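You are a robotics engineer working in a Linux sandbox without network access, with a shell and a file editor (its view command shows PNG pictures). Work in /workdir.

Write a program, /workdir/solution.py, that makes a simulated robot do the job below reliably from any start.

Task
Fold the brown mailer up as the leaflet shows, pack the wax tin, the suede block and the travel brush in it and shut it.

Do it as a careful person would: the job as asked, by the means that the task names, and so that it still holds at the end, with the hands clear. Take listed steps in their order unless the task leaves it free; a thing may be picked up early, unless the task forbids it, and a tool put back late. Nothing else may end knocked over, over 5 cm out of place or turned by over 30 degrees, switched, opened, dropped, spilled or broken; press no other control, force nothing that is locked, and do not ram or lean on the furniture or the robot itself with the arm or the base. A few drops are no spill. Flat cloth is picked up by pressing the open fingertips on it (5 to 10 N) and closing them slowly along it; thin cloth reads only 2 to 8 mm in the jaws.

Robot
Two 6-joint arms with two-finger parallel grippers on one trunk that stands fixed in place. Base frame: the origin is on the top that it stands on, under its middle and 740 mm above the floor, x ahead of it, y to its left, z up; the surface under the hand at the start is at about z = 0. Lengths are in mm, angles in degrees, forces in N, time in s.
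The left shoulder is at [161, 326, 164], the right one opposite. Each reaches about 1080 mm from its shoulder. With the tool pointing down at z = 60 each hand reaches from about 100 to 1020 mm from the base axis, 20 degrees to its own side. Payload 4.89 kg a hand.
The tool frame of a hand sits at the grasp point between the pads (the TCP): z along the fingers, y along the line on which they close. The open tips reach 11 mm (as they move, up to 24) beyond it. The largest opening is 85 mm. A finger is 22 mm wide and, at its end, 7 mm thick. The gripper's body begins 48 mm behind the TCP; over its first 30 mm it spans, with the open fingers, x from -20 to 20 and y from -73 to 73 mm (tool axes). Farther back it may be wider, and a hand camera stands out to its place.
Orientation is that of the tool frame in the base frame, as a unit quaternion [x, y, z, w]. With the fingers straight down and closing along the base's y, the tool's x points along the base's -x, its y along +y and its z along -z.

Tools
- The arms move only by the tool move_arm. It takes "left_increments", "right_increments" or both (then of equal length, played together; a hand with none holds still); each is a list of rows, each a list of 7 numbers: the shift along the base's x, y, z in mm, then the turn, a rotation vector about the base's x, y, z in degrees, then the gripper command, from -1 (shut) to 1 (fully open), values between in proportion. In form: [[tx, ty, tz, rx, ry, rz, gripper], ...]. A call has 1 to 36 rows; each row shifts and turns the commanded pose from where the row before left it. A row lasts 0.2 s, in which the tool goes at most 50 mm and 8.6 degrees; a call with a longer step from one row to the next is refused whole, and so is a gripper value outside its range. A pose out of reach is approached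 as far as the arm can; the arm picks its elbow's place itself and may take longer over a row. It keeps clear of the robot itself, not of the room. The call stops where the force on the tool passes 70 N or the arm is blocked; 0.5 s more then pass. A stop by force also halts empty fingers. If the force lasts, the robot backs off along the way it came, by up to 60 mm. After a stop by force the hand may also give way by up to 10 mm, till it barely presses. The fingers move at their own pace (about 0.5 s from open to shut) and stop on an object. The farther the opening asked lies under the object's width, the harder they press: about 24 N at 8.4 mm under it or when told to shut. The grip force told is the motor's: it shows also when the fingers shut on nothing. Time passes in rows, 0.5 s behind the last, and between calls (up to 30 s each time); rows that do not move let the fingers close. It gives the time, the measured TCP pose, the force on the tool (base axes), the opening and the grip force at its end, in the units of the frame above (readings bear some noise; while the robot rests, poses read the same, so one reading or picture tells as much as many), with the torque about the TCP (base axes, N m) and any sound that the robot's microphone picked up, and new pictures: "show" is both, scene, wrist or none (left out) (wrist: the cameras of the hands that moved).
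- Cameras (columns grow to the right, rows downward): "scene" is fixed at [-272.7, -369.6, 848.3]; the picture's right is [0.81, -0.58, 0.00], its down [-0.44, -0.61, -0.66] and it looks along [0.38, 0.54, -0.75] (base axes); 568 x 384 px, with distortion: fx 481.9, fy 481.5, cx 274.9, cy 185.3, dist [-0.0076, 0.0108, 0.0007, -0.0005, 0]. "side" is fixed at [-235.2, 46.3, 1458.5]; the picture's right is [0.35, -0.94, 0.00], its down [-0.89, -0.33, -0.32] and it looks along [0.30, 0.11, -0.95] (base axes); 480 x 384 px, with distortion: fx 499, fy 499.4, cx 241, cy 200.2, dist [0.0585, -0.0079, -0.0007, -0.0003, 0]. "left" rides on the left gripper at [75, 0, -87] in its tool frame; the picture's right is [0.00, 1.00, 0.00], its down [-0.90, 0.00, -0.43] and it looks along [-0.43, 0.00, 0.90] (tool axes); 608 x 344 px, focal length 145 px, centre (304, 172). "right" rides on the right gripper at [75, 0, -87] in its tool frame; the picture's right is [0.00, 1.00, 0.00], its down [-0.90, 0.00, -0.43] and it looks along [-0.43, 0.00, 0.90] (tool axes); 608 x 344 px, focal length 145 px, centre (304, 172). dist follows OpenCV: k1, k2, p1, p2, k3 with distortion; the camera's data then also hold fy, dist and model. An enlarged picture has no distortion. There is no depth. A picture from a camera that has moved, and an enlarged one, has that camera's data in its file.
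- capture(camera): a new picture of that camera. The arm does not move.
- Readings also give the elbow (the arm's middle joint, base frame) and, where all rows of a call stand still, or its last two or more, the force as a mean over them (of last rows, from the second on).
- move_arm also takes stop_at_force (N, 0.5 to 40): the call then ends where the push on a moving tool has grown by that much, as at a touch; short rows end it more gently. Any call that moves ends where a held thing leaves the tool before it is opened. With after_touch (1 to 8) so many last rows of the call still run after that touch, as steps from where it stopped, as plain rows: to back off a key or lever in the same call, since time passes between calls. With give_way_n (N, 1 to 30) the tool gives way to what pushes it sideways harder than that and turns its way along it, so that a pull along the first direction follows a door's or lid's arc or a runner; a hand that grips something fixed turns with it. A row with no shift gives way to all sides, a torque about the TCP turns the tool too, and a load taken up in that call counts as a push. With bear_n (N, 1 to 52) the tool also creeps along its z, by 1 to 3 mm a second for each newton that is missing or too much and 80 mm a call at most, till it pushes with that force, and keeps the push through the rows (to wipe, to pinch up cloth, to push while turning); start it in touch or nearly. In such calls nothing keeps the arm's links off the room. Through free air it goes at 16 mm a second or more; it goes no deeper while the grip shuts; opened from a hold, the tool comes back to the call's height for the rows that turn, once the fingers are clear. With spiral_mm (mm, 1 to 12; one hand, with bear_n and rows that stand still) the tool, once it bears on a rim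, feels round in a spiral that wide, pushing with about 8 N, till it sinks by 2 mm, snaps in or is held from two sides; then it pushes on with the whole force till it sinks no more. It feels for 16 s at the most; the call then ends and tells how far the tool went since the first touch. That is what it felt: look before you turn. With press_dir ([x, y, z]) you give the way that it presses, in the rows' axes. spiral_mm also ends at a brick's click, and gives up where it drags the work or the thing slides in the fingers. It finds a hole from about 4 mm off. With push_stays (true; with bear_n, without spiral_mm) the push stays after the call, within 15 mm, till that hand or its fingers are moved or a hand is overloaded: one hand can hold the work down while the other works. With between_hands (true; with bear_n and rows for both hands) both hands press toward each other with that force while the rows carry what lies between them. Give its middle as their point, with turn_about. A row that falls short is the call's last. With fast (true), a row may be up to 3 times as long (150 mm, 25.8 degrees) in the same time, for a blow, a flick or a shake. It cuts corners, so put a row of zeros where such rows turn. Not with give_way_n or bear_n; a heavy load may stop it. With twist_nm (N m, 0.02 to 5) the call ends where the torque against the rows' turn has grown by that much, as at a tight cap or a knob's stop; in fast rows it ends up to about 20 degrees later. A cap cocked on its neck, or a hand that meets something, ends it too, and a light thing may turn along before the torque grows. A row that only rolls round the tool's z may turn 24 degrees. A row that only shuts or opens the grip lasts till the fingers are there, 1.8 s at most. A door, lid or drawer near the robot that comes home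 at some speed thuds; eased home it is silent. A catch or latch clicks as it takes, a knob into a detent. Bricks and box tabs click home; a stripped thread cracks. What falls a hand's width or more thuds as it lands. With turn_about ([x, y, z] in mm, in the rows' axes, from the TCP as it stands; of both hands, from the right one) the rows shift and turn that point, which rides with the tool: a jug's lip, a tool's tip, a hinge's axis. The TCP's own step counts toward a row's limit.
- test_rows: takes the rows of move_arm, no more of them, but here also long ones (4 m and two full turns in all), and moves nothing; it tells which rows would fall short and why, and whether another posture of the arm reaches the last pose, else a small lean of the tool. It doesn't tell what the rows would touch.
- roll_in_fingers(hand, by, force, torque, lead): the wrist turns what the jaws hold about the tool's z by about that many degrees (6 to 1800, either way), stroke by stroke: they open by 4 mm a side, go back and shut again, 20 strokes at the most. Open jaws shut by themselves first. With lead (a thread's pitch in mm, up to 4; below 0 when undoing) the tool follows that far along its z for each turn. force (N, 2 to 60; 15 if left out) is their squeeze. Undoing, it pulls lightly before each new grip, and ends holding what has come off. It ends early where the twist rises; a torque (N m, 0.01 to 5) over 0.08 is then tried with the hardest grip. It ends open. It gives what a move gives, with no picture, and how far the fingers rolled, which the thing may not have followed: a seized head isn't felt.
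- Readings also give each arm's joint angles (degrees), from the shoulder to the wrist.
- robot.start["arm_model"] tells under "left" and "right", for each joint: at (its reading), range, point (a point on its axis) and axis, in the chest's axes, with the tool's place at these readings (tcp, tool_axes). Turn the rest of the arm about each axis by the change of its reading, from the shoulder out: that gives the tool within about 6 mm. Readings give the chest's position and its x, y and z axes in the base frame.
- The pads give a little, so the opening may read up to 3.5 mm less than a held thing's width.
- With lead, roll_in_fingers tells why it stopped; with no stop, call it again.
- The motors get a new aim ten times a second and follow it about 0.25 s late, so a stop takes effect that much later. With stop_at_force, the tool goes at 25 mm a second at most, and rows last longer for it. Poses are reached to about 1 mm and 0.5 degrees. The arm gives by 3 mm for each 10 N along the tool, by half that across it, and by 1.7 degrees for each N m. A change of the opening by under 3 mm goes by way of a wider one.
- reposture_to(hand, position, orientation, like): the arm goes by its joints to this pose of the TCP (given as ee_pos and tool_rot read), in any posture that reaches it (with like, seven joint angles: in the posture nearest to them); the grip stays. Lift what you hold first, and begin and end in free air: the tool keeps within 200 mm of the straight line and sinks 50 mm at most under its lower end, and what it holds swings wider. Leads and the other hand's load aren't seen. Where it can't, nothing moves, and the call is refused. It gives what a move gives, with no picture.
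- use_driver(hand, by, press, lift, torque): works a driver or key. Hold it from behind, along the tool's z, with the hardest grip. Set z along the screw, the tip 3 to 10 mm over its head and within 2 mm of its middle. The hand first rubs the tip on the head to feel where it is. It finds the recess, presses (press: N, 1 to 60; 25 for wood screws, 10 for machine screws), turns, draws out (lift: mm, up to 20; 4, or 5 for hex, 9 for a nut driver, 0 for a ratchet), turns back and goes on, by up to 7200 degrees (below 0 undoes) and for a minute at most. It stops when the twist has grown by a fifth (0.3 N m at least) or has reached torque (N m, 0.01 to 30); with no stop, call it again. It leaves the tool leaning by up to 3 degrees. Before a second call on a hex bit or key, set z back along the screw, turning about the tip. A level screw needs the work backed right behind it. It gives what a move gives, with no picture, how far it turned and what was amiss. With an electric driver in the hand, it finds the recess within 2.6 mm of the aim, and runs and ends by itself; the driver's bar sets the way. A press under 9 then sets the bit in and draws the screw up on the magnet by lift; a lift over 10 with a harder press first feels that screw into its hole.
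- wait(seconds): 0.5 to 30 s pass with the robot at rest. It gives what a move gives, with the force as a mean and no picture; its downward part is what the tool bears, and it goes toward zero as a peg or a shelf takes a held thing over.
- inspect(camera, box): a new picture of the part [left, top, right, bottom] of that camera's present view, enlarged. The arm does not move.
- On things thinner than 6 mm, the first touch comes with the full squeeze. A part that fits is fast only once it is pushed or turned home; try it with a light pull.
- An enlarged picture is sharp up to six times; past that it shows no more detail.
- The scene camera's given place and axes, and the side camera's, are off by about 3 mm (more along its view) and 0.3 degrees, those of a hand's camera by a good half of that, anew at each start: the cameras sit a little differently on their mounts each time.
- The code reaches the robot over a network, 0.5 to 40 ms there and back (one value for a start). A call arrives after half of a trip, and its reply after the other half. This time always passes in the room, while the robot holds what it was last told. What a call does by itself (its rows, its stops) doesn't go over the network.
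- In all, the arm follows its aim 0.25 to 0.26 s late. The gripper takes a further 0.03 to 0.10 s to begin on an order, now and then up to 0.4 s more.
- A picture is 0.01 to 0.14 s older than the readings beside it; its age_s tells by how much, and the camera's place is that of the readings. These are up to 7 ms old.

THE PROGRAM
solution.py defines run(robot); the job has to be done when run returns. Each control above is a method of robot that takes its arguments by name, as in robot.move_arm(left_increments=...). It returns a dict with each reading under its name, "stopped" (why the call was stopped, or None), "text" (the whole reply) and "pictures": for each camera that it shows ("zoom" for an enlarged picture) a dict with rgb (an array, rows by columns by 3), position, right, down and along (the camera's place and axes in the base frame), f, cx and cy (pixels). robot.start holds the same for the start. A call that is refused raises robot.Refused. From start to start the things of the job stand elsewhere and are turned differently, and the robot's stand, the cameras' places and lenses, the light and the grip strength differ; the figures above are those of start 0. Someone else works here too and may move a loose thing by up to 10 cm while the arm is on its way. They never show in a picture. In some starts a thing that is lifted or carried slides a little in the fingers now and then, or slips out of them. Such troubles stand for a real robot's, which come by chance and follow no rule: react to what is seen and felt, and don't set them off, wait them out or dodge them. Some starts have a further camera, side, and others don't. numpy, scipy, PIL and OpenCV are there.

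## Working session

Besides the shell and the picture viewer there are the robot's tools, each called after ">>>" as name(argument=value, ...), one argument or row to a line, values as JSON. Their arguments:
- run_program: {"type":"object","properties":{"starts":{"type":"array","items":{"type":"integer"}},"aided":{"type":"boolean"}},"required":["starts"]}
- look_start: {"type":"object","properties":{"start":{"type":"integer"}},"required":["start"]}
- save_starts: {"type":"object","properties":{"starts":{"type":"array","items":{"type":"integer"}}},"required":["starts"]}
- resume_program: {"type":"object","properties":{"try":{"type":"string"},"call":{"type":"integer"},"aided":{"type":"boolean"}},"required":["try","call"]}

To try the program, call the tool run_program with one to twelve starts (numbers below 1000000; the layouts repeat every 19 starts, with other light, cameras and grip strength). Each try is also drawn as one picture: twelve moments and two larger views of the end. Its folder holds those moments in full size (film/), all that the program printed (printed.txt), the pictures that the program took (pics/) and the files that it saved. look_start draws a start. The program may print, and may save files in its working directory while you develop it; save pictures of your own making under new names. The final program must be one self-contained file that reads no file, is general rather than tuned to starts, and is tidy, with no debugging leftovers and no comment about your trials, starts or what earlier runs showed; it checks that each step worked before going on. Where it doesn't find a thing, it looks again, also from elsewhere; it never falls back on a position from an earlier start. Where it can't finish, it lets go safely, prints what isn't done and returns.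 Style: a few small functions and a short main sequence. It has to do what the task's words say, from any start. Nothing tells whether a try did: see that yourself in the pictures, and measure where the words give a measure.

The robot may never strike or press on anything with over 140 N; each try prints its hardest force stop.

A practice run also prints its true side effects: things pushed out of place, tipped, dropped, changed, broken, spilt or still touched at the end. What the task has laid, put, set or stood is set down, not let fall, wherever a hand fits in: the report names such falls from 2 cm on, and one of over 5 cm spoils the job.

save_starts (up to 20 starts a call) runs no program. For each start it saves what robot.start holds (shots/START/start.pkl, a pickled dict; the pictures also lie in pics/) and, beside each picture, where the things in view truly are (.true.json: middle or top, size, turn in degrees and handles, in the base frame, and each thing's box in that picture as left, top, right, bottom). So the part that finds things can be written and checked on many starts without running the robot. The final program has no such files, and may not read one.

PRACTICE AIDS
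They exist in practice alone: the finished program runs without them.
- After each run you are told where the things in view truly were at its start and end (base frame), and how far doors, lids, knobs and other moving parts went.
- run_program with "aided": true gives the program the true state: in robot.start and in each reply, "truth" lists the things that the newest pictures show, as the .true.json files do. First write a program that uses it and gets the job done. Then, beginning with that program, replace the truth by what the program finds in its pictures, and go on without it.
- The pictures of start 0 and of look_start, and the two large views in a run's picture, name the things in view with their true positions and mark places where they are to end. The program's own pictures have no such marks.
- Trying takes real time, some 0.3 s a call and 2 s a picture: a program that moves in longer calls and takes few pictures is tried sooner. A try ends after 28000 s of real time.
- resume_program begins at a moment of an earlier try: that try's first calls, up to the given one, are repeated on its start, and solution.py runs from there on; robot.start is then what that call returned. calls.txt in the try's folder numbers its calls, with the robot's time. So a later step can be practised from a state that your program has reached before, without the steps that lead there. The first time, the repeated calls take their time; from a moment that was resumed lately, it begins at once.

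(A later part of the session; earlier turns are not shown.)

>>> run_program(
  starts=[605,611,612,613,614,615,616,617,618,620,623,624],
  aided=true,
)

```text
start 605: the program ran to its end; ended at 847 s after 487 calls; force stops 0; side effects: none; picture: runs/064_start605/film.png
truly, at the start (base frame, mm): brown mailer middle [39.0, -176.0, 1.0], turned 107.0 degrees; wax tin middle [5.0, 141.0, 9.0], turned 75.0 degrees; brown mailer inside top [35.0, -177.0, 2.0], turned 107.0 degrees; suede block middle [179.0, -364.0, 8.0], turned -18.0 degrees; travel brush middle [118.0, 247.0, 11.0], turned -10.0 degrees
truly, at the end (base frame, mm): brown mailer middle [95.0, 42.0, 1.0], turned -83.0 degrees; wax tin middle [88.0, 18.0, 11.0], turned 23.0 degrees; brown mailer inside top [99.0, 43.0, 2.0], turned -83.0 degrees; suede block middle [251.0, -29.0, 8.0], turned 94.0 degrees; travel brush middle [197.0, 264.0, 11.0], turned -45.0 degrees; brown mailer left lid wing middle [158.0, 152.0, 101.0], turned to 0.4 degrees (shut 90.0, open 0.0); brown mailer tuck flap middle [199.0, 55.0, 166.0], turned to 39.4 degrees (shut 90.0, open 0.0); brown mailer lid middle [171.0, 52.0, 100.0], turned to -39.1 degrees (shut 90.0, open 0.0); brown mailer left back ear middle [111.0, 128.0, 30.0], turned to 89.4 degrees (shut 90.0, open 0.0); brown mailer left wall top middle [84.0, 125.0, 63.0], turned to 87.7 degrees (shut 90.0, open 0.0); brown mailer left outer wall middle [84.0, 127.0, 32.0], turned to 89.6 degrees (shut 90.0, open 0.0); brown mailer left inner wall middle [85.0, 122.0, 33.0], turned to 91.6 degrees (shut 90.0, open 0.0); brown mailer back wall middle [142.0, 48.0, 32.0], turned to 91.2 degrees (shut 90.0, open 0.0); brown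 mailer left front ear middle [57.0, 122.0, 30.0], turned to 89.4 degrees (shut 90.0, open 0.0); brown mailer right lid wing middle [183.0, -48.0, 101.0], turned to 0.3 degrees (shut 90.0, open 0.0); brown mailer front wall middle [47.0, 36.0, 32.0], turned to 90.5 degrees (shut 90.0, open 0.0)
truly, parts that move: brown mailer front wall turns from 90 (shut) to 0 (open) degrees: 0 at the start, 0 to 148 on the way, 90.5 at the end; brown mailer left front ear turns from 90 (shut) to 0 (open) degrees: -0 at the start, -24.3 to 94.1 on the way, 89.4 at the end; brown mailer right front ear turns from 90 (shut) to 0 (open) degrees: -0 at the start, -24.3 to 93.4 on the way, 89.4 at the end; brown mailer left outer wall turns from 90 (shut) to 0 (open) degrees: -0 at the start, -0 to 90.4 on the way, 89.6 at the end; brown mailer left wall top turns from 90 (shut) to 0 (open) degrees: -0 at the start, -0.1 to 89 on the way, 87.7 at the end; brown mailer left inner wall turns from 90 (shut) to 0 (open) degrees: -0 at the start, -0 to 125.3 on the way, 91.6 at the end; brown mailer right outer wall turns from 90 (shut) to 0 (open) degrees: -0 at the start, -0 to 90.4 on the way, 89.6 at the end; brown mailer right inner wall turns from 90 (shut) to 0 (open) degrees: -0 at the start, -0.2 to 124.8 on the way, 89.4 at the end
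Not done: packing it, shutting it (the travel brush could not be moved).

start 611: the program ran to its end; ended at 712 s after 378 calls; force stops 0; side effects: none; picture: runs/064_start611/film.png
truly, at the start (base frame, mm): brown mailer middle [203.0, 14.0, 1.0], turned -86.0 degrees; wax tin middle [69.0, -250.0, 9.0], turned -54.0 degrees; brown mailer inside top [207.0, 14.0, 2.0], turned -86.0 degrees; suede block middle [81.0, 182.0, 8.0], turned 167.0 degrees; travel brush middle [217.0, -138.0, 13.0], turned 168.0 degrees; brown mailer tuck flap middle [436.0, 30.0, 1.0], turned to -0.0 degrees (shut 90.0, open 0.0); mailer leaflet middle [514.0, 441.0, 133.0], turned -81.0 degrees; brown mailer left lid wing middle [354.0, 125.0, 1.0], turned to 0.0 degrees (shut 90.0, open 0.0); brown mailer lid middle [361.0, 24.0, 1.0], turned to -0.0 degrees (shut 90.0, open 0.0); brown mailer left back ear middle [274.0, 123.0, 1.0], turned to 0.0 degrees (shut 90.0, open 0.0); brown mailer right lid wing middle [368.0, -76.0, 1.0], turned to 0.0 degrees (shut 90.0, open 0.0); brown mailer back wall middle [283.0, 19.0, 1.0], turned to -0.0 degrees (shut 90.0, open 0.0)
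truly, at the end (base frame, mm): brown mailer middle [246.0, -6.0, 1.0], turned -88.0 degrees; wax tin middle [234.0, -29.0, 11.0], turned 113.0 degrees; brown mailer inside top [250.0, -5.0, 2.0], turned -88.0 degrees; suede block middle [278.0, -19.0, 10.0], turned -88.0 degrees; travel brush middle [247.0, 27.0, 13.0], turned 3.0 degrees; brown mailer left wall top middle [243.0, 78.0, 63.0], turned to 85.5 degrees (shut 90.0, open 0.0); brown mailer right wall top middle [249.0, -89.0, 63.0], turned to 84.2 degrees (shut 90.0, open 0.0); brown mailer left back ear middle [271.0, 79.0, 31.0], turned to 89.4 degrees (shut 90.0, open 0.0); brown mailer right back ear middle [277.0, -88.0, 31.0], turned to 89.4 degrees (shut 90.0, open 0.0); brown mailer left lid wing middle [246.0, 71.0, 39.0], turned to 93.0 degrees (shut 90.0, open 0.0); brown mailer right lid wing middle [252.0, -82.0, 39.0], turned to 92.6 degrees (shut 90.0, open 0.0); brown mailer left outer wall middle [243.0, 80.0, 32.0], turned to 89.6 degrees (shut 90.0, open 0.0); brown mailer left inner wall middle [243.0, 75.0, 33.0], turned to 93.8 degrees (shut 90.0, open 0.0); brown mailer right outer wall middle [250.0, -92.0, 32.0], turned to 89.6 degrees (shut 90.0, open 0.0); brown mailer right inner wall middle [249.0, -86.0, 33.0], turned to 95.1 degrees (shut 90.0, open 0.0); brown mailer left front ear middle [215.0, 77.0, 31.0], turned to 89.4 degrees (shut 90.0, open 0.0)
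truly, parts that move: brown mailer tuck flap turns from 90 (shut) to 0 (open) degrees: -0 at the start, -0 to 109.3 on the way, 86.9 at the end; brown mailer left lid wing turns from 90 (shut) to 0 (open) degrees: 0 at the start, 0 to 172 on the way, 93 at the end; brown mailer lid turns from 90 (shut) to 0 (open) degrees: -0 at the start, -75.7 to 92.5 on the way, 92.4 at the end; brown mailer left back ear turns from 90 (shut) to 0 (open) degrees: 0 at the start, -27.7 to 146 on the way, 89.4 at the end; brown mailer right lid wing turns from 90 (shut) to 0 (open) degrees: 0 at the start, 0 to 172 on the way, 92.6 at the end; brown mailer back wall turns from 90 (shut) to 0 (open) degrees: -0 at the start, -0.1 to 149.5 on the way, 88.8 at the end; brown mailer right back ear turns from 90 (shut) to 0 (open) degrees: 0 at the start, -27.7 to 147.8 on the way, 89.4 at the end; brown mailer right inner wall turns from 90 (shut) to 0 (open) degrees: 0 at the start, -0.4 to 125.5 on the way, 95.1 at the end
The mailer is folded, packed and shut.

start 612: the program ran to its end; ended at 616 s after 336 calls; force stops 0; side effects: none; picture: runs/064_start612/film.png
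truly, at the start (base frame, mm): brown mailer middle [142.0, 94.0, 1.0], turned -98.0 degrees; wax tin middle [285.0, -159.0, 9.0], turned -108.0 degrees; brown mailer inside top [146.0, 93.0, 2.0], turned -98.0 degrees; suede block middle [294.0, 257.0, 8.0], turned -54.0 degrees; travel brush middle [129.0, -193.0, 11.0], turned 142.0 degrees; mailer leaflet middle [487.0, 505.0, 133.0], turned -84.0 degrees; brown mailer left lid wing middle [313.0, 171.0, 1.0], turned to 0.0 degrees (shut 90.0, open 0.0); brown mailer tuck flap middle [373.0, 61.0, 1.0], turned to -0.0 degrees (shut 90.0, open 0.0); brown mailer right lid wing middle [285.0, -28.0, 1.0], turned to 0.0 degrees (shut 90.0, open 0.0); brown mailer left back ear middle [234.0, 186.0, 1.0], turned to 0.0 degrees (shut 90.0, open 0.0); brown mailer lid middle [299.0, 72.0, 1.0], turned to -0.0 degrees (shut 90.0, open 0.0); brown mailer left inner wall middle [168.0, 275.0, 1.0], turned to -0.0 degrees (shut 90.0, open 0.0); brown mailer left wall top middle [163.0, 243.0, 1.0], turned to -0.0 degrees (shut 90.0, open 0.0)
truly, at the end (base frame, mm): brown mailer middle [251.0, -11.0, 1.0], turned -89.0 degrees; suede block middle [281.0, -25.0, 10.0], turned 91.0 degrees; brown mailer left wall top middle [250.0, 72.0, 63.0], turned to 87.2 degrees (shut 90.0, open 0.0); brown mailer right wall top middle [252.0, -95.0, 63.0], turned to 90.8 degrees (shut 90.0, open 0.0); brown mailer left back ear middle [276.0, 73.0, 30.0], turned to 89.4 degrees (shut 90.0, open 0.0); brown mailer left lid wing middle [250.0, 65.0, 39.0], turned to 92.6 degrees (shut 90.0, open 0.0); brown mailer left outer wall middle [250.0, 75.0, 32.0], turned to 89.6 degrees (shut 90.0, open 0.0); brown mailer left inner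 wall middle [250.0, 70.0, 33.0], turned to 92.1 degrees (shut 90.0, open 0.0); brown mailer right lid wing middle [252.0, -88.0, 39.0], turned to 92.8 degrees (shut 90.0, open 0.0); brown mailer right outer wall middle [252.0, -97.0, 32.0], turned to 89.6 degrees (shut 90.0, open 0.0); brown mailer right inner wall middle [252.0, -92.0, 33.0], turned to 88.6 degrees (shut 90.0, open 0.0); brown mailer left front ear middle [221.0, 72.0, 31.0], turned to 89.4 degrees (shut 90.0, open 0.0); brown mailer right front ear middle [223.0, -95.0, 31.0], turned to 89.4 degrees (shut 90.0, open 0.0); brown mailer lid middle [251.0, -11.0, 62.0], turned to 89.9 degrees (shut 90.0, open 0.0); brown mailer back wall middle [299.0, -11.0, 32.0], turned to 91.2 degrees (shut 90.0, open 0.0); brown mailer tuck flap middle [204.0, -12.0, 33.0], turned to 89.6 degrees (shut 90.0, open 0.0)
truly, parts that move: brown mailer left lid wing turns from 90 (shut) to 0 (open) degrees: 0 at the start, 0 to 172 on the way, 92.6 at the end; brown mailer tuck flap turns from 90 (shut) to 0 (open) degrees: -0 at the start, -0 to 106.8 on the way, 89.6 at the end; brown mailer right lid wing turns from 90 (shut) to 0 (open) degrees: 0 at the start, 0 to 172 on the way, 92.8 at the end; brown mailer left back ear turns from 90 (shut) to 0 (open) degrees: 0 at the start, -21.6 to 144.6 on the way, 89.4 at the end; brown mailer lid turns from 90 (shut) to 0 (open) degrees: -0 at the start, -71 to 89.9 on the way, 89.9 at the end; brown mailer left inner wall turns from 90 (shut) to 0 (open) degrees: -0 at the start, -0 to 103.1 on the way, 92.1 at the end; brown mailer left wall top turns from 90 (shut) to 0 (open) degrees: -0 at the start, -0 to 88.2 on the way, 87.2 at the end; brown mailer back wall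 turns from 90 (shut) to 0 (open) degrees: -0 at the start, -0.1 to 147.1 on the way, 91.2 at the end
The mailer is folded, packed and shut.

start 613: the program ran to its end; ended at 607 s after 331 calls; force stops 0; side effects: none; picture: runs/064_start613/film.png
truly, at the start (base frame, mm): brown mailer middle [108.0, 169.0, 1.0], turned -99.0 degrees; wax tin middle [139.0, -119.0, 9.0], turned 87.0 degrees; brown mailer inside top [112.0, 168.0, 2.0], turned -99.0 degrees; suede block middle [280.0, 325.0, 8.0], turned 92.0 degrees; travel brush middle [302.0, -36.0, 11.0], turned -74.0 degrees; mailer leaflet middle [477.0, 597.0, 133.0], turned -73.0 degrees; brown mailer tuck flap middle [338.0, 131.0, 1.0], turned to -0.0 degrees (shut 90.0, open 0.0); brown mailer right lid wing middle [248.0, 44.0, 1.0], turned to 0.0 degrees (shut 90.0, open 0.0); brown mailer lid middle [264.0, 143.0, 1.0], turned to -0.0 degrees (shut 90.0, open 0.0); brown mailer left lid wing middle [281.0, 242.0, 1.0], turned to 0.0 degrees (shut 90.0, open 0.0); brown mailer right back ear middle [168.0, 53.0, 1.0], turned to 0.0 degrees (shut 90.0, open 0.0); brown mailer back wall middle [187.0, 156.0, 1.0], turned to -0.0 degrees (shut 90.0, open 0.0); brown mailer left back ear middle [202.0, 259.0, 1.0], turned to 0.0 degrees (shut 90.0, open 0.0); brown mailer right outer wall middle [89.0, 53.0, 1.0], turned to -0.0 degrees (shut 90.0, open 0.0); brown mailer right wall top middle [84.0, 20.0, 1.0], turned to -0.0 degrees (shut 90.0, open 0.0); brown mailer right inner wall middle [79.0, -12.0, 1.0], turned to -0.0 degrees (shut 90.0, open 0.0)
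truly, at the end (base frame, mm): brown mailer middle [252.0, -17.0, 1.0], turned -88.0 degrees; wax tin middle [245.0, -40.0, 11.0], turned -1.0 degrees; brown mailer inside top [256.0, -17.0, 2.0], turned -88.0 degrees; suede block middle [286.0, -31.0, 10.0], turned 91.0 degrees; travel brush middle [250.0, 14.0, 13.0], turned -178.0 degrees; brown mailer left wall top middle [249.0, 67.0, 63.0], turned to 86.6 degrees (shut 90.0, open 0.0); brown mailer right wall top middle [255.0, -100.0, 63.0], turned to 90.3 degrees (shut 90.0, open 0.0); brown mailer left back ear middle [277.0, 68.0, 30.0], turned to 89.4 degrees (shut 90.0, open 0.0); brown mailer right back ear middle [282.0, -99.0, 30.0], turned to 89.4 degrees (shut 90.0, open 0.0); brown mailer left lid wing middle [251.0, 59.0, 38.0], turned to 93.5 degrees (shut 90.0, open 0.0); brown mailer right lid wing middle [257.0, -93.0, 38.0], turned to 92.3 degrees (shut 90.0, open 0.0); brown mailer left outer wall middle [249.0, 69.0, 32.0], turned to 89.6 degrees (shut 90.0, open 0.0); brown mailer left inner wall middle [249.0, 64.0, 33.0], turned to 92.8 degrees (shut 90.0, open 0.0); brown mailer right outer wall middle [255.0, -103.0, 32.0], turned to 89.6 degrees (shut 90.0, open 0.0); brown mailer right inner wall middle [255.0, -98.0, 33.0], turned to 89.0 degrees (shut 90.0, open 0.0); brown mailer left front ear middle [220.0, 66.0, 31.0], turned to 89.4 degrees (shut 90.0, open 0.0)
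truly, parts that move: brown mailer tuck flap turns from 90 (shut) to 0 (open) degrees: -0 at the start, -0 to 112.1 on the way, 86.7 at the end; brown mailer right lid wing turns from 90 (shut) to 0 (open) degrees: 0 at the start, 0 to 172 on the way, 92.3 at the end; brown mailer lid turns from 90 (shut) to 0 (open) degrees: -0 at the start, -72.2 to 92.9 on the way, 92.8 at the end; brown mailer left lid wing turns from 90 (shut) to 0 (open) degrees: 0 at the start, 0 to 172 on the way, 93.5 at the end; brown mailer right back ear turns from 90 (shut) to 0 (open) degrees: 0 at the start, -22.7 to 147.4 on the way, 89.4 at the end; brown mailer back wall turns from 90 (shut) to 0 (open) degrees: -0 at the start, -0.1 to 147.5 on the way, 89.7 at the end; brown mailer left back ear turns from 90 (shut) to 0 (open) degrees: 0 at the start, -22.7 to 150.3 on the way, 89.4 at the end; brown mailer right outer wall turns from 90 (shut) to 0 (open) degrees: -0 at the start, -0 to 90.4 on the way, 89.6 at the end
The mailer is folded, packed and shut.

start 614: the program ran to its end; ended at 221 s after 138 calls; force stops 0; side effects: none; picture: runs/064_start614/film.png
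truly, at the start (base frame, mm): brown mailer middle [163.0, -5.0, 1.0], turned -83.0 degrees; wax tin middle [376.0, -193.0, 9.0], turned -117.0 degrees; brown mailer inside top [167.0, -5.0, 2.0], turned -83.0 degrees; suede block middle [61.0, 273.0, 8.0], turned -143.0 degrees; travel brush middle [38.0, -258.0, 11.0], turned -72.0 degrees; brown mailer tuck flap middle [395.0, 24.0, 1.0], turned to -0.0 degrees (shut 90.0, open 0.0); brown mailer lid middle [320.0, 14.0, 1.0], turned to -0.0 degrees (shut 90.0, open 0.0); brown mailer left lid wing middle [308.0, 114.0, 1.0], turned to 0.0 degrees (shut 90.0, open 0.0); brown mailer right lid wing middle [333.0, -85.0, 1.0], turned to 0.0 degrees (shut 90.0, open 0.0); brown mailer back wall middle [242.0, 4.0, 1.0], turned to -0.0 degrees (shut 90.0, open 0.0); brown mailer left back ear middle [228.0, 108.0, 1.0], turned to 0.0 degrees (shut 90.0, open 0.0); brown mailer right back ear middle [254.0, -99.0, 1.0], turned to 0.0 degrees (shut 90.0, open 0.0)
truly, at the end (base frame, mm): brown mailer middle [131.0, 3.0, 1.0], turned -98.0 degrees; wax tin middle [340.0, -280.0, 9.0], turned -111.0 degrees; brown mailer inside top [135.0, 2.0, 2.0], turned -98.0 degrees; suede block middle [61.0, 273.0, 8.0], turned -143.0 degrees; travel brush middle [38.0, -258.0, 11.0], turned -72.0 degrees; brown mailer tuck flap middle [274.0, -17.0, 151.0], turned to 40.8 degrees (shut 90.0, open 0.0); brown mailer left lid wing middle [261.0, 86.0, 87.0], turned to 0.3 degrees (shut 90.0, open 0.0); brown mailer lid middle [247.0, -13.0, 86.0], turned to 0.8 degrees (shut 90.0, open 0.0); brown mailer back wall middle [198.0, -7.0, 25.0], turned to 50.9 degrees (shut 90.0, open 0.0); brown mailer left back ear middle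 [212.0, 97.0, 23.0], turned to -1.4 degrees (shut 90.0, open 0.0); brown mailer right front ear middle [39.0, -90.0, 2.0], turned to 0.3 degrees (shut 90.0, open 0.0); brown mailer front wall middle [52.0, 14.0, 1.0], turned to 0.9 degrees (shut 90.0, open 0.0); brown mailer left outer wall middle [147.0, 119.0, 1.0], turned to 0.0 degrees (shut 90.0, open 0.0); brown mailer right lid wing middle [233.0, -113.0, 87.0], turned to 0.4 degrees (shut 90.0, open 0.0); brown mailer left wall top middle [152.0, 152.0, 1.0], turned to 1.0 degrees (shut 90.0, open 0.0); brown mailer left front ear middle [68.0, 117.0, 2.0], turned to 1.3 degrees (shut 90.0, open 0.0)
truly, parts that move: brown mailer tuck flap turns from 90 (shut) to 0 (open) degrees: -0 at the start, -0 to 86.2 on the way, 40.8 at the end; brown mailer lid turns from 90 (shut) to 0 (open) degrees: -0 at the start, -1.5 to 9 on the way, 0.8 at the end; brown mailer left lid wing turns from 90 (shut) to 0 (open) degrees: 0 at the start, 0 to 0.3 on the way, 0.3 at the end; brown mailer right lid wing turns from 90 (shut) to 0 (open) degrees: 0 at the start, 0 to 0.4 on the way, 0.4 at the end; brown mailer back wall turns from 90 (shut) to 0 (open) degrees: -0 at the start, -0.1 to 103.9 on the way, 50.9 at the end; brown mailer left back ear turns from 90 (shut) to 0 (open) degrees: 0 at the start, -3.3 to 0.3 on the way, -1.4 at the end; brown mailer right back ear turns from 90 (shut) to 0 (open) degrees: 0 at the start, 0 to 0.4 on the way, 0.4 at the end; brown mailer right wall top turns from 90 (shut) to 0 (open) degrees: -0 at the start, -0 to -0 on the way, -0 at the end
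Not done: folding the mailer, packing it, shutting it (out of reach).

start 615: the program ran to its end; ended at 624 s after 320 calls; force stops 0; side effects: none; picture: runs/064_start615/film.png
truly, at the start (base frame, mm): brown mailer middle [145.0, 49.0, 1.0], turned -99.0 degrees; wax tin middle [158.0, -215.0, 9.0], turned 175.0 degrees; brown mailer inside top [149.0, 48.0, 2.0], turned -99.0 degrees; suede block middle [83.0, 279.0, 8.0], turned 0.0 degrees; travel brush middle [4.0, -167.0, 11.0], turned 9.0 degrees; mailer leaflet middle [500.0, 378.0, 133.0], turned -103.0 degrees; brown mailer left lid wing middle [318.0, 123.0, 1.0], turned to 0.0 degrees (shut 90.0, open 0.0); brown mailer left back ear middle [239.0, 140.0, 1.0], turned to 0.0 degrees (shut 90.0, open 0.0); brown mailer tuck flap middle [375.0, 12.0, 1.0], turned to -0.0 degrees (shut 90.0, open 0.0); brown mailer left inner wall middle [174.0, 230.0, 1.0], turned to -0.0 degrees (shut 90.0, open 0.0); brown mailer lid middle [301.0, 24.0, 1.0], turned to -0.0 degrees (shut 90.0, open 0.0); brown mailer left wall top middle [169.0, 197.0, 1.0], turned to -0.0 degrees (shut 90.0, open 0.0); brown mailer right lid wing middle [286.0, -75.0, 1.0], turned to 0.0 degrees (shut 90.0, open 0.0); brown mailer left outer wall middle [164.0, 165.0, 1.0], turned to -0.0 degrees (shut 90.0, open 0.0); brown mailer back wall middle [224.0, 36.0, 1.0], turned to -0.0 degrees (shut 90.0, open 0.0)
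truly, at the end (base frame, mm): brown mailer middle [252.0, -26.0, 1.0], turned -87.0 degrees; wax tin middle [246.0, -51.0, 11.0], turned -92.0 degrees; brown mailer inside top [256.0, -26.0, 2.0], turned -87.0 degrees; suede block middle [286.0, -41.0, 10.0], turned -87.0 degrees; travel brush middle [249.0, 4.0, 13.0], turned 4.0 degrees; brown mailer right wall top middle [257.0, -110.0, 63.0], turned to 83.7 degrees (shut 90.0, open 0.0); brown mailer left wall top middle [247.0, 57.0, 63.0], turned to 84.1 degrees (shut 90.0, open 0.0); brown mailer right back ear middle [284.0, -108.0, 30.0], turned to 89.4 degrees (shut 90.0, open 0.0); brown mailer right lid wing middle [257.0, -103.0, 38.0], turned to 92.7 degrees (shut 90.0, open 0.0); brown mailer right outer wall middle [257.0, -112.0, 32.0], turned to 89.6 degrees (shut 90.0, open 0.0); brown mailer right inner wall middle [257.0, -107.0, 33.0], turned to 95.6 degrees (shut 90.0, open 0.0); brown mailer left back ear middle [274.0, 59.0, 30.0], turned to 89.4 degrees (shut 90.0, open 0.0); brown mailer left lid wing middle [248.0, 50.0, 38.0], turned to 93.1 degrees (shut 90.0, open 0.0); brown mailer left outer wall middle [247.0, 59.0, 32.0], turned to 89.6 degrees (shut 90.0, open 0.0); brown mailer left inner wall middle [247.0, 54.0, 33.0], turned to 95.2 degrees (shut 90.0, open 0.0); brown mailer right front ear middle [229.0, -112.0, 31.0], turned to 89.4 degrees (shut 90.0, open 0.0)
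truly, parts that move: brown mailer left lid wing turns from 90 (shut) to 0 (open) degrees: 0 at the start, 0 to 172 on the way, 93.1 at the end; brown mailer left back ear turns from 90 (shut) to 0 (open) degrees: 0 at the start, -27.2 to 146.4 on the way, 89.4 at the end; brown mailer tuck flap turns from 90 (shut) to 0 (open) degrees: -0 at the start, -0.1 to 107.3 on the way, 87.8 at the end; brown mailer left inner wall turns from 90 (shut) to 0 (open) degrees: -0 at the start, -0 to 124.9 on the way, 95.2 at the end; brown mailer lid turns from 90 (shut) to 0 (open) degrees: -0 at the start, -76.2 to 91.8 on the way, 91.7 at the end; brown mailer left wall top turns from 90 (shut) to 0 (open) degrees: -0 at the start, -0.2 to 88 on the way, 84.1 at the end; brown mailer right lid wing turns from 90 (shut) to 0 (open) degrees: 0 at the start, 0 to 172 on the way, 92.7 at the end; brown mailer left outer wall turns from 90 (shut) to 0 (open) degrees: -0 at the start, -0 to 90.4 on the way, 89.6 at the end
The mailer is folded, packed and shut.

start 616: the program ran to its end; ended at 706 s after 383 calls; force stops 1, the hardest at 70 N; side effects: none; picture: runs/064_start616/film.png
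truly, at the start (base frame, mm): brown mailer middle [98.0, -184.0, 1.0], turned -65.0 degrees; wax tin middle [195.0, -340.0, 11.0], turned -7.0 degrees; brown mailer inside top [101.0, -182.0, 2.0], turned -65.0 degrees; suede block middle [241.0, 96.0, 8.0], turned 160.0 degrees; travel brush middle [358.0, -335.0, 11.0], turned 175.0 degrees; mailer leaflet middle [521.0, 217.0, 133.0], turned -77.0 degrees; brown mailer tuck flap middle [310.0, -87.0, 1.0], turned to -0.0 degrees (shut 90.0, open 0.0)
truly, at the end (base frame, mm): brown mailer middle [238.0, -10.0, 1.0], turned -90.0 degrees; brown mailer inside top [242.0, -10.0, 2.0], turned -90.0 degrees; suede block middle [271.0, -23.0, 10.0], turned 91.0 degrees; travel brush middle [243.0, 21.0, 13.0], turned -180.0 degrees; brown mailer left wall top middle [238.0, 74.0, 63.0], turned to 85.0 degrees (shut 90.0, open 0.0); brown mailer right wall top middle [238.0, -94.0, 63.0], turned to 81.9 degrees (shut 90.0, open 0.0); brown mailer left back ear middle [266.0, 74.0, 31.0], turned to 89.4 degrees (shut 90.0, open 0.0); brown mailer right back ear middle [267.0, -94.0, 31.0], turned to 89.4 degrees (shut 90.0, open 0.0); brown mailer left lid wing middle [242.0, 66.0, 39.0], turned to 92.4 degrees (shut 90.0, open 0.0); brown mailer right lid wing middle [242.0, -87.0, 39.0], turned to 92.4 degrees (shut 90.0, open 0.0); brown mailer left outer wall middle [238.0, 76.0, 32.0], turned to 89.6 degrees (shut 90.0, open 0.0); brown mailer left inner wall middle [238.0, 71.0, 33.0], turned to 94.3 degrees (shut 90.0, open 0.0); brown mailer right outer wall middle [238.0, -96.0, 32.0], turned to 89.6 degrees (shut 90.0, open 0.0); brown mailer right inner wall middle [238.0, -91.0, 33.0], turned to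 97.4 degrees (shut 90.0, open 0.0); brown mailer left front ear middle [209.0, 73.0, 31.0], turned to 89.4 degrees (shut 90.0, open 0.0); brown mailer right front ear middle [209.0, -94.0, 31.0], turned to 89.4 degrees (shut 90.0, open 0.0)
truly, parts that move: brown mailer tuck flap turns from 90 (shut) to 0 (open) degrees: -0 at the start, -0 to 107.8 on the way, 85.2 at the end; brown mailer lid turns from 90 (shut) to 0 (open) degrees: -0 at the start, -74.5 to 94.6 on the way, 94 at the end; brown mailer right lid wing turns from 90 (shut) to 0 (open) degrees: 0 at the start, 0 to 172 on the way, 92.4 at the end; brown mailer back wall turns from 90 (shut) to 0 (open) degrees: 0 at the start, -0.1 to 147.9 on the way, 87.5 at the end; brown mailer right back ear turns from 90 (shut) to 0 (open) degrees: 0 at the start, -23.9 to 149.9 on the way, 89.4 at the end; brown mailer left lid wing turns from 90 (shut) to 0 (open) degrees: 0 at the start, 0 to 172 on the way, 92.4 at the end; brown mailer left back ear turns from 90 (shut) to 0 (open) degrees: 0 at the start, -23.9 to 148.6 on the way, 89.4 at the end; brown mailer right outer wall turns from 90 (shut) to 0 (open) degrees: -0 at the start, -0.2 to 90.7 on the way, 89.6 at the end
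The mailer is folded, packed and shut.

start 617: the program ran to its end; ended at 674 s after 359 calls; force stops 0; side effects: none; picture: runs/064_start617/film.png
truly, at the start (base frame, mm): brown mailer middle [154.0, -21.0, 1.0], turned -60.0 degrees; wax tin middle [171.0, -174.0, 11.0], turned 70.0 degrees; brown mailer inside top [157.0, -19.0, 2.0], turned -60.0 degrees; suede block middle [160.0, 335.0, 8.0], turned -14.0 degrees; travel brush middle [172.0, -293.0, 11.0], turned 63.0 degrees; brown mailer tuck flap middle [355.0, 97.0, 1.0], turned to -0.0 degrees (shut 90.0, open 0.0); brown mailer right lid wing middle [341.0, -27.0, 1.0], turned to 0.0 degrees (shut 90.0, open 0.0); brown mailer lid middle [290.0, 59.0, 1.0], turned to -0.0 degrees (shut 90.0, open 0.0); brown mailer right inner wall middle [247.0, -179.0, 1.0], turned to 0.0 degrees (shut 90.0, open 0.0); mailer leaflet middle [487.0, 422.0, 133.0], turned -104.0 degrees; brown mailer right wall top middle [230.0, -151.0, 1.0], turned to 0.0 degrees (shut 90.0, open 0.0); brown mailer right back ear middle [274.0, -72.0, 1.0], turned to 0.0 degrees (shut 90.0, open 0.0); brown mailer left lid wing middle [239.0, 146.0, 1.0], turned to 0.0 degrees (shut 90.0, open 0.0); brown mailer right outer wall middle [213.0, -122.0, 1.0], turned to -0.0 degrees (shut 90.0, open 0.0); brown mailer back wall middle [222.0, 19.0, 1.0], turned to -0.0 degrees (shut 90.0, open 0.0)
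truly, at the end (base frame, mm): brown mailer middle [237.0, -19.0, 1.0], turned -93.0 degrees; wax tin middle [229.0, -31.0, 11.0], turned 157.0 degrees; brown mailer inside top [241.0, -19.0, 2.0], turned -93.0 degrees; suede block middle [269.0, -34.0, 10.0], turned 88.0 degrees; travel brush middle [239.0, 15.0, 13.0], turned -3.0 degrees; brown mailer right wall top middle [233.0, -102.0, 63.0], turned to 83.9 degrees (shut 90.0, open 0.0); brown mailer left wall top middle [242.0, 65.0, 63.0], turned to 85.5 degrees (shut 90.0, open 0.0); brown mailer right back ear middle [260.0, -103.0, 30.0], turned to 89.4 degrees (shut 90.0, open 0.0); brown mailer right lid wing middle [234.0, -94.0, 38.0], turned to 94.4 degrees (shut 90.0, open 0.0); brown mailer left lid wing middle [242.0, 58.0, 38.0], turned to 93.1 degrees (shut 90.0, open 0.0); brown mailer right outer wall middle [233.0, -104.0, 32.0], turned to 89.6 degrees (shut 90.0, open 0.0); brown mailer left outer wall middle [242.0, 67.0, 32.0], turned to 89.6 degrees (shut 90.0, open 0.0); brown mailer right inner wall middle [233.0, -99.0, 33.0], turned to 95.4 degrees (shut 90.0, open 0.0); brown mailer left inner wall middle [241.0, 62.0, 33.0], turned to 93.8 degrees (shut 90.0, open 0.0); brown mailer right front ear middle [206.0, -101.0, 31.0], turned to 89.4 degrees (shut 90.0, open 0.0); brown mailer lid middle [237.0, -19.0, 61.0], turned to 91.2 degrees (shut 90.0, open 0.0)
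truly, parts that move: brown mailer tuck flap turns from 90 (shut) to 0 (open) degrees: -0 at the start, -0 to 109.9 on the way, 88.4 at the end; brown mailer right lid wing turns from 90 (shut) to 0 (open) degrees: 0 at the start, 0 to 172 on the way, 94.4 at the end; brown mailer lid turns from 90 (shut) to 0 (open) degrees: -0 at the start, -73.9 to 91.2 on the way, 91.2 at the end; brown mailer right inner wall turns from 90 (shut) to 0 (open) degrees: 0 at the start, 0 to 125.3 on the way, 95.4 at the end; brown mailer right wall top turns from 90 (shut) to 0 (open) degrees: 0 at the start, -0.1 to 88.2 on the way, 83.9 at the end; brown mailer right back ear turns from 90 (shut) to 0 (open) degrees: 0 at the start, -24.6 to 145.8 on the way, 89.4 at the end; brown mailer left lid wing turns from 90 (shut) to 0 (open) degrees: 0 at the start, 0 to 172 on the way, 93.1 at the end; brown mailer right outer wall turns from 90 (shut) to 0 (open) degrees: -0 at the start, -0.2 to 90.4 on the way, 89.6 at the end
The mailer is folded, packed and shut.

start 618: the program ran to its end; ended at 581 s after 311 calls; force stops 0; side effects: none; picture: runs/064_start618/film.png
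truly, at the start (base frame, mm): brown mailer middle [200.0, 42.0, 1.0], turned -90.0 degrees; wax tin middle [120.0, -162.0, 9.0], turned -101.0 degrees; brown mailer inside top [204.0, 42.0, 2.0], turned -90.0 degrees; suede block middle [181.0, 374.0, 8.0], turned 127.0 degrees; travel brush middle [28.0, -180.0, 11.0], turned -127.0 degrees; mailer leaflet middle [475.0, 472.0, 133.0], turned -90.0 degrees; brown mailer tuck flap middle [433.0, 42.0, 1.0], turned to -0.0 degrees (shut 90.0, open 0.0); brown mailer right lid wing middle [358.0, -58.0, 1.0], turned to 0.0 degrees (shut 90.0, open 0.0); brown mailer lid middle [358.0, 42.0, 1.0], turned to -0.0 degrees (shut 90.0, open 0.0); brown mailer left lid wing middle [358.0, 143.0, 1.0], turned to 0.0 degrees (shut 90.0, open 0.0); brown mailer right back ear middle [277.0, -62.0, 1.0], turned to 0.0 degrees (shut 90.0, open 0.0)
truly, at the end (base frame, mm): brown mailer middle [248.0, -23.0, 1.0], turned -91.0 degrees; wax tin middle [236.0, -52.0, 11.0], turned 77.0 degrees; brown mailer inside top [252.0, -23.0, 2.0], turned -91.0 degrees; suede block middle [279.0, -38.0, 10.0], turned -90.0 degrees; travel brush middle [256.0, 8.0, 13.0], turned 179.0 degrees; brown mailer left wall top middle [249.0, 61.0, 63.0], turned to 84.8 degrees (shut 90.0, open 0.0); brown mailer right wall top middle [247.0, -106.0, 63.0], turned to 82.8 degrees (shut 90.0, open 0.0); brown mailer left back ear middle [277.0, 61.0, 30.0], turned to 89.4 degrees (shut 90.0, open 0.0); brown mailer right back ear middle [275.0, -106.0, 30.0], turned to 89.4 degrees (shut 90.0, open 0.0); brown mailer left lid wing middle [251.0, 54.0, 38.0], turned to 92.9 degrees (shut 90.0, open 0.0); brown mailer right lid wing middle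 [249.0, -99.0, 38.0], turned to 92.7 degrees (shut 90.0, open 0.0); brown mailer left outer wall middle [249.0, 63.0, 32.0], turned to 89.6 degrees (shut 90.0, open 0.0); brown mailer left inner wall middle [249.0, 58.0, 33.0], turned to 94.5 degrees (shut 90.0, open 0.0); brown mailer right outer wall middle [247.0, -109.0, 32.0], turned to 89.6 degrees (shut 90.0, open 0.0); brown mailer right inner wall middle [247.0, -103.0, 33.0], turned to 96.5 degrees (shut 90.0, open 0.0); brown mailer left front ear middle [221.0, 61.0, 31.0], turned to 89.4 degrees (shut 90.0, open 0.0)
truly, parts that move: brown mailer tuck flap turns from 90 (shut) to 0 (open) degrees: -0 at the start, -0 to 108.9 on the way, 86.8 at the end; brown mailer right lid wing turns from 90 (shut) to 0 (open) degrees: 0 at the start, 0 to 172 on the way, 92.7 at the end; brown mailer lid turns from 90 (shut) to 0 (open) degrees: -0 at the start, -74.1 to 92.7 on the way, 92.7 at the end; brown mailer left lid wing turns from 90 (shut) to 0 (open) degrees: 0 at the start, 0 to 172 on the way, 92.9 at the end; brown mailer right back ear turns from 90 (shut) to 0 (open) degrees: 0 at the start, -26.3 to 149.4 on the way, 89.4 at the end; brown mailer left back ear turns from 90 (shut) to 0 (open) degrees: 0 at the start, -26.3 to 150.3 on the way, 89.4 at the end; brown mailer right inner wall turns from 90 (shut) to 0 (open) degrees: -0 at the start, -0 to 125.3 on the way, 96.5 at the end; brown mailer left outer wall turns from 90 (shut) to 0 (open) degrees: -0 at the start, -0 to 90.4 on the way, 89.6 at the end
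The mailer is folded, packed and shut.

start 620: the program ran to its end; ended at 629 s after 330 calls; force stops 0; side effects: none; picture: runs/064_start620/film.png
truly, at the start (base frame, mm): brown mailer middle [184.0, 44.0, 1.0], turned -92.0 degrees; wax tin middle [62.0, -213.0, 9.0], turned 104.0 degrees; brown mailer inside top [188.0, 43.0, 2.0], turned -92.0 degrees; suede block middle [199.0, 245.0, 10.0], turned 164.0 degrees; travel brush middle [187.0, -145.0, 13.0], turned 49.0 degrees; mailer leaflet middle [445.0, 458.0, 133.0], turned -94.0 degrees; brown mailer left lid wing middle [345.0, 139.0, 1.0], turned to 0.0 degrees (shut 90.0, open 0.0); brown mailer tuck flap middle [417.0, 36.0, 1.0], turned to -0.0 degrees (shut 90.0, open 0.0); brown mailer right lid wing middle [339.0, -62.0, 1.0], turned to 0.0 degrees (shut 90.0, open 0.0); brown mailer left back ear middle [265.0, 145.0, 1.0], turned to 0.0 degrees (shut 90.0, open 0.0); brown mailer lid middle [342.0, 38.0, 1.0], turned to -0.0 degrees (shut 90.0, open 0.0)
truly, at the end (base frame, mm): brown mailer middle [253.0, -20.0, 1.0], turned -89.0 degrees; wax tin middle [241.0, -45.0, 11.0], turned -92.0 degrees; brown mailer inside top [257.0, -20.0, 2.0], turned -89.0 degrees; suede block middle [287.0, -36.0, 10.0], turned 91.0 degrees; travel brush middle [258.0, 10.0, 13.0], turned 2.0 degrees; brown mailer left wall top middle [252.0, 63.0, 63.0], turned to 87.9 degrees (shut 90.0, open 0.0); brown mailer right wall top middle [255.0, -104.0, 63.0], turned to 90.4 degrees (shut 90.0, open 0.0); brown mailer right back ear middle [282.0, -104.0, 30.0], turned to 89.4 degrees (shut 90.0, open 0.0); brown mailer left back ear middle [279.0, 64.0, 30.0], turned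 to 89.4 degrees (shut 90.0, open 0.0); brown mailer right lid wing middle [255.0, -97.0, 38.0], turned to 93.0 degrees (shut 90.0, open 0.0); brown mailer left lid wing middle [252.0, 56.0, 38.0], turned to 92.5 degrees (shut 90.0, open 0.0); brown mailer right outer wall middle [255.0, -107.0, 32.0], turned to 89.6 degrees (shut 90.0, open 0.0); brown mailer left outer wall middle [252.0, 66.0, 32.0], turned to 89.6 degrees (shut 90.0, open 0.0); brown mailer left inner wall middle [252.0, 60.0, 33.0], turned to 91.4 degrees (shut 90.0, open 0.0); brown mailer right inner wall middle [255.0, -101.0, 33.0], turned to 88.9 degrees (shut 90.0, open 0.0); brown mailer left front ear middle [224.0, 63.0, 31.0], turned to 89.4 degrees (shut 90.0, open 0.0)
truly, parts that move: brown mailer left lid wing turns from 90 (shut) to 0 (open) degrees: 0 at the start, 0 to 172 on the way, 92.5 at the end; brown mailer tuck flap turns from 90 (shut) to 0 (open) degrees: -0 at the start, -0 to 107.4 on the way, 88.5 at the end; brown mailer right lid wing turns from 90 (shut) to 0 (open) degrees: 0 at the start, 0 to 172 on the way, 93 at the end; brown mailer left back ear turns from 90 (shut) to 0 (open) degrees: 0 at the start, -25.6 to 150.6 on the way, 89.4 at the end; brown mailer lid turns from 90 (shut) to 0 (open) degrees: -0 at the start, -73.3 to 91.1 on the way, 91.1 at the end; brown mailer right back ear turns from 90 (shut) to 0 (open) degrees: 0 at the start, -25.6 to 150.6 on the way, 89.4 at the end; brown mailer left outer wall turns from 90 (shut) to 0 (open) degrees: -0 at the start, -0.4 to 90.4 on the way, 89.6 at the end; brown mailer right inner wall turns from 90 (shut) to 0 (open) degrees: -0 at the start, -0 to 125.7 on the way, 88.9 at the end
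The mailer is folded, packed and shut.

start 623: the program ran to its end; ended at 264 s after 204 calls; force stops 0; side effects: none; picture: runs/064_start623/film.png
truly, at the start (base frame, mm): brown mailer middle [102.0, -136.0, 1.0], turned 89.0 degrees; wax tin middle [225.0, 109.0, 9.0], turned -31.0 degrees; brown mailer inside top [98.0, -136.0, 2.0], turned 89.0 degrees; suede block middle [264.0, -401.0, 8.0], turned -141.0 degrees; travel brush middle [34.0, 151.0, 11.0], turned -175.0 degrees; brown mailer right front ear middle [181.0, -32.0, 1.0], turned to -0.0 degrees (shut 90.0, open 0.0); brown mailer front wall middle [181.0, -137.0, 1.0], turned to 0.0 degrees (shut 90.0, open 0.0); brown mailer left front ear middle [179.0, -241.0, 1.0], turned to -0.0 degrees (shut 90.0, open 0.0); brown mailer right outer wall middle [103.0, -19.0, 1.0], turned to -0.0 degrees (shut 90.0, open 0.0); brown mailer right wall top middle [104.0, 14.0, 1.0], turned to -0.0 degrees (shut 90.0, open 0.0); brown mailer right inner wall middle [104.0, 47.0, 1.0], turned to -0.0 degrees (shut 90.0, open 0.0)
truly, at the end (base frame, mm): brown mailer middle [236.0, -16.0, 9.0], turned -90.0 degrees; wax tin middle [118.0, 301.0, 9.0], turned 29.0 degrees; brown mailer inside top [240.0, -16.0, 9.0], turned -90.0 degrees; suede block middle [264.0, -401.0, 8.0], turned -141.0 degrees; travel brush middle [240.0, 440.0, 11.0], turned -1.0 degrees; brown mailer left inner wall middle [236.0, 167.0, 9.0], turned to -0.0 degrees (shut 90.0, open 0.0); brown mailer left front ear middle [172.0, 88.0, 41.0], turned to -0.0 degrees (shut 90.0, open 0.0); brown mailer left wall top middle [236.0, 134.0, 9.0], turned to -0.0 degrees (shut 90.0, open 0.0);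 brown mailer left outer wall middle [236.0, 101.0, 9.0], turned to 0.1 degrees (shut 90.0, open 0.0); brown mailer left back ear middle [313.0, 88.0, 1.0], turned to 0.4 degrees (shut 90.0, open 0.0); brown mailer right inner wall middle [236.0, -199.0, 9.0], turned to -0.0 degrees (shut 90.0, open 0.0); brown mailer right wall top middle [236.0, -167.0, 9.0], turned to -0.0 degrees (shut 90.0, open 0.0); brown mailer right lid wing middle [393.0, -117.0, 11.0], turned to 1.2 degrees (shut 90.0, open 0.0); brown mailer front wall middle [171.0, -16.0, 42.0], turned to 47.0 degrees (shut 90.0, open 0.0); brown mailer right back ear middle [313.0, -121.0, 1.0], turned to 0.4 degrees (shut 90.0, open 0.0); brown mailer right outer wall middle [236.0, -133.0, 9.0], turned to 0.1 degrees (shut 90.0, open 0.0)
truly, parts that move: brown mailer right front ear turns from 90 (shut) to 0 (open) degrees: -0 at the start, -0 to -0 on the way, 0 at the end; brown mailer front wall turns from 90 (shut) to 0 (open) degrees: 0 at the start, 0 to 89.8 on the way, 47 at the end; brown mailer left front ear turns from 90 (shut) to 0 (open) degrees: -0 at the start, -0 to -0 on the way, -0 at the end; brown mailer right outer wall turns from 90 (shut) to 0 (open) degrees: -0 at the start, -0 to 0.4 on the way, 0.1 at the end; brown mailer right wall top turns from 90 (shut) to 0 (open) degrees: -0 at the start, -0 to -0 on the way, -0 at the end; brown mailer right inner wall turns from 90 (shut) to 0 (open) degrees: -0 at the start, -0 to -0 on the way, -0 at the end; brown mailer left outer wall turns from 90 (shut) to 0 (open) degrees: -0 at the start, -0 to 0.6 on the way, 0.1 at the end; brown mailer left wall top turns from 90 (shut) to 0 (open) degrees: -0 at the start, -0 to -0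 on the way, -0 at the end
Not done: folding the mailer, packing it, shutting it (the blank could not be brought to the work spot).

start 624: the program ran to its end; ended at 842 s after 448 calls; force stops 1, the hardest at 71 N; side effects: none; picture: runs/064_start624/film.png
truly, at the start (base frame, mm): brown mailer middle [39.0, -176.0, 1.0], turned 107.0 degrees; wax tin middle [5.0, 141.0, 9.0], turned 75.0 degrees; brown mailer inside top [35.0, -177.0, 2.0], turned 107.0 degrees; suede block middle [179.0, -364.0, 8.0], turned -18.0 degrees; travel brush middle [118.0, 247.0, 11.0], turned -10.0 degrees; brown mailer front wall middle [115.0, -153.0, 1.0], turned to 0.0 degrees (shut 90.0, open 0.0); brown mailer right front ear middle [84.0, -53.0, 1.0], turned to -0.0 degrees (shut 90.0, open 0.0)
truly, at the end (base frame, mm): brown mailer middle [232.0, -31.0, 1.0], turned -92.0 degrees; wax tin middle [218.0, -45.0, 11.0], turned 43.0 degrees; brown mailer inside top [236.0, -31.0, 2.0], turned -92.0 degrees; suede block middle [265.0, -47.0, 10.0], turned 89.0 degrees; travel brush middle [83.0, 291.0, 11.0], turned -5.0 degrees; brown mailer right lid wing middle [320.0, -134.0, 96.0], turned to 0.3 degrees (shut 90.0, open 0.0); brown mailer tuck flap middle [359.0, -34.0, 157.0], turned to 39.6 degrees (shut 90.0, open 0.0); brown mailer left lid wing middle [325.0, 67.0, 96.0], turned to 0.3 degrees (shut 90.0, open 0.0); brown mailer right wall top middle [230.0, -115.0, 63.0], turned to 86.0 degrees (shut 90.0, open 0.0); brown mailer lid middle [322.0, -33.0, 96.0], turned to -37.8 degrees (shut 90.0, open 0.0); brown mailer right back ear middle [261.0, -115.0, 33.0], turned to 89.5 degrees (shut 90.0, open 0.0); brown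 mailer right outer wall middle [230.0, -117.0, 32.0], turned to 89.5 degrees (shut 90.0, open 0.0); brown mailer right inner wall middle [230.0, -112.0, 33.0], turned to 93.3 degrees (shut 90.0, open 0.0); brown mailer left wall top middle [234.0, 53.0, 63.0], turned to 86.5 degrees (shut 90.0, open 0.0); brown mailer right front ear middle [200.0, -114.0, 32.0], turned to 89.4 degrees (shut 90.0, open 0.0); brown mailer left back ear middle [266.0, 52.0, 33.0], turned to 89.4 degrees (shut 90.0, open 0.0)
truly, parts that move: brown mailer front wall turns from 90 (shut) to 0 (open) degrees: 0 at the start, 0 to 148.7 on the way, 86.4 at the end; brown mailer right front ear turns from 90 (shut) to 0 (open) degrees: -0 at the start, -26.3 to 95.4 on the way, 89.4 at the end; brown mailer left front ear turns from 90 (shut) to 0 (open) degrees: -0 at the start, -26.3 to 109.5 on the way, 89.4 at the end; brown mailer left outer wall turns from 90 (shut) to 0 (open) degrees: -0 at the start, -0 to 91.3 on the way, 89.5 at the end; brown mailer left wall top turns from 90 (shut) to 0 (open) degrees: -0 at the start, -4.1 to 88 on the way, 86.5 at the end; brown mailer left inner wall turns from 90 (shut) to 0 (open) degrees: -0 at the start, -0 to 133.2 on the way, 92.8 at the end; brown mailer right outer wall turns from 90 (shut) to 0 (open) degrees: -0 at the start, -0 to 90.4 on the way, 89.5 at the end; brown mailer right back ear turns from 90 (shut) to 0 (open) degrees: 0 at the start, -27.7 to 148.9 on the way, 89.5 at the end
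Not done: packing it, shutting it (the travel brush could not be moved).
```

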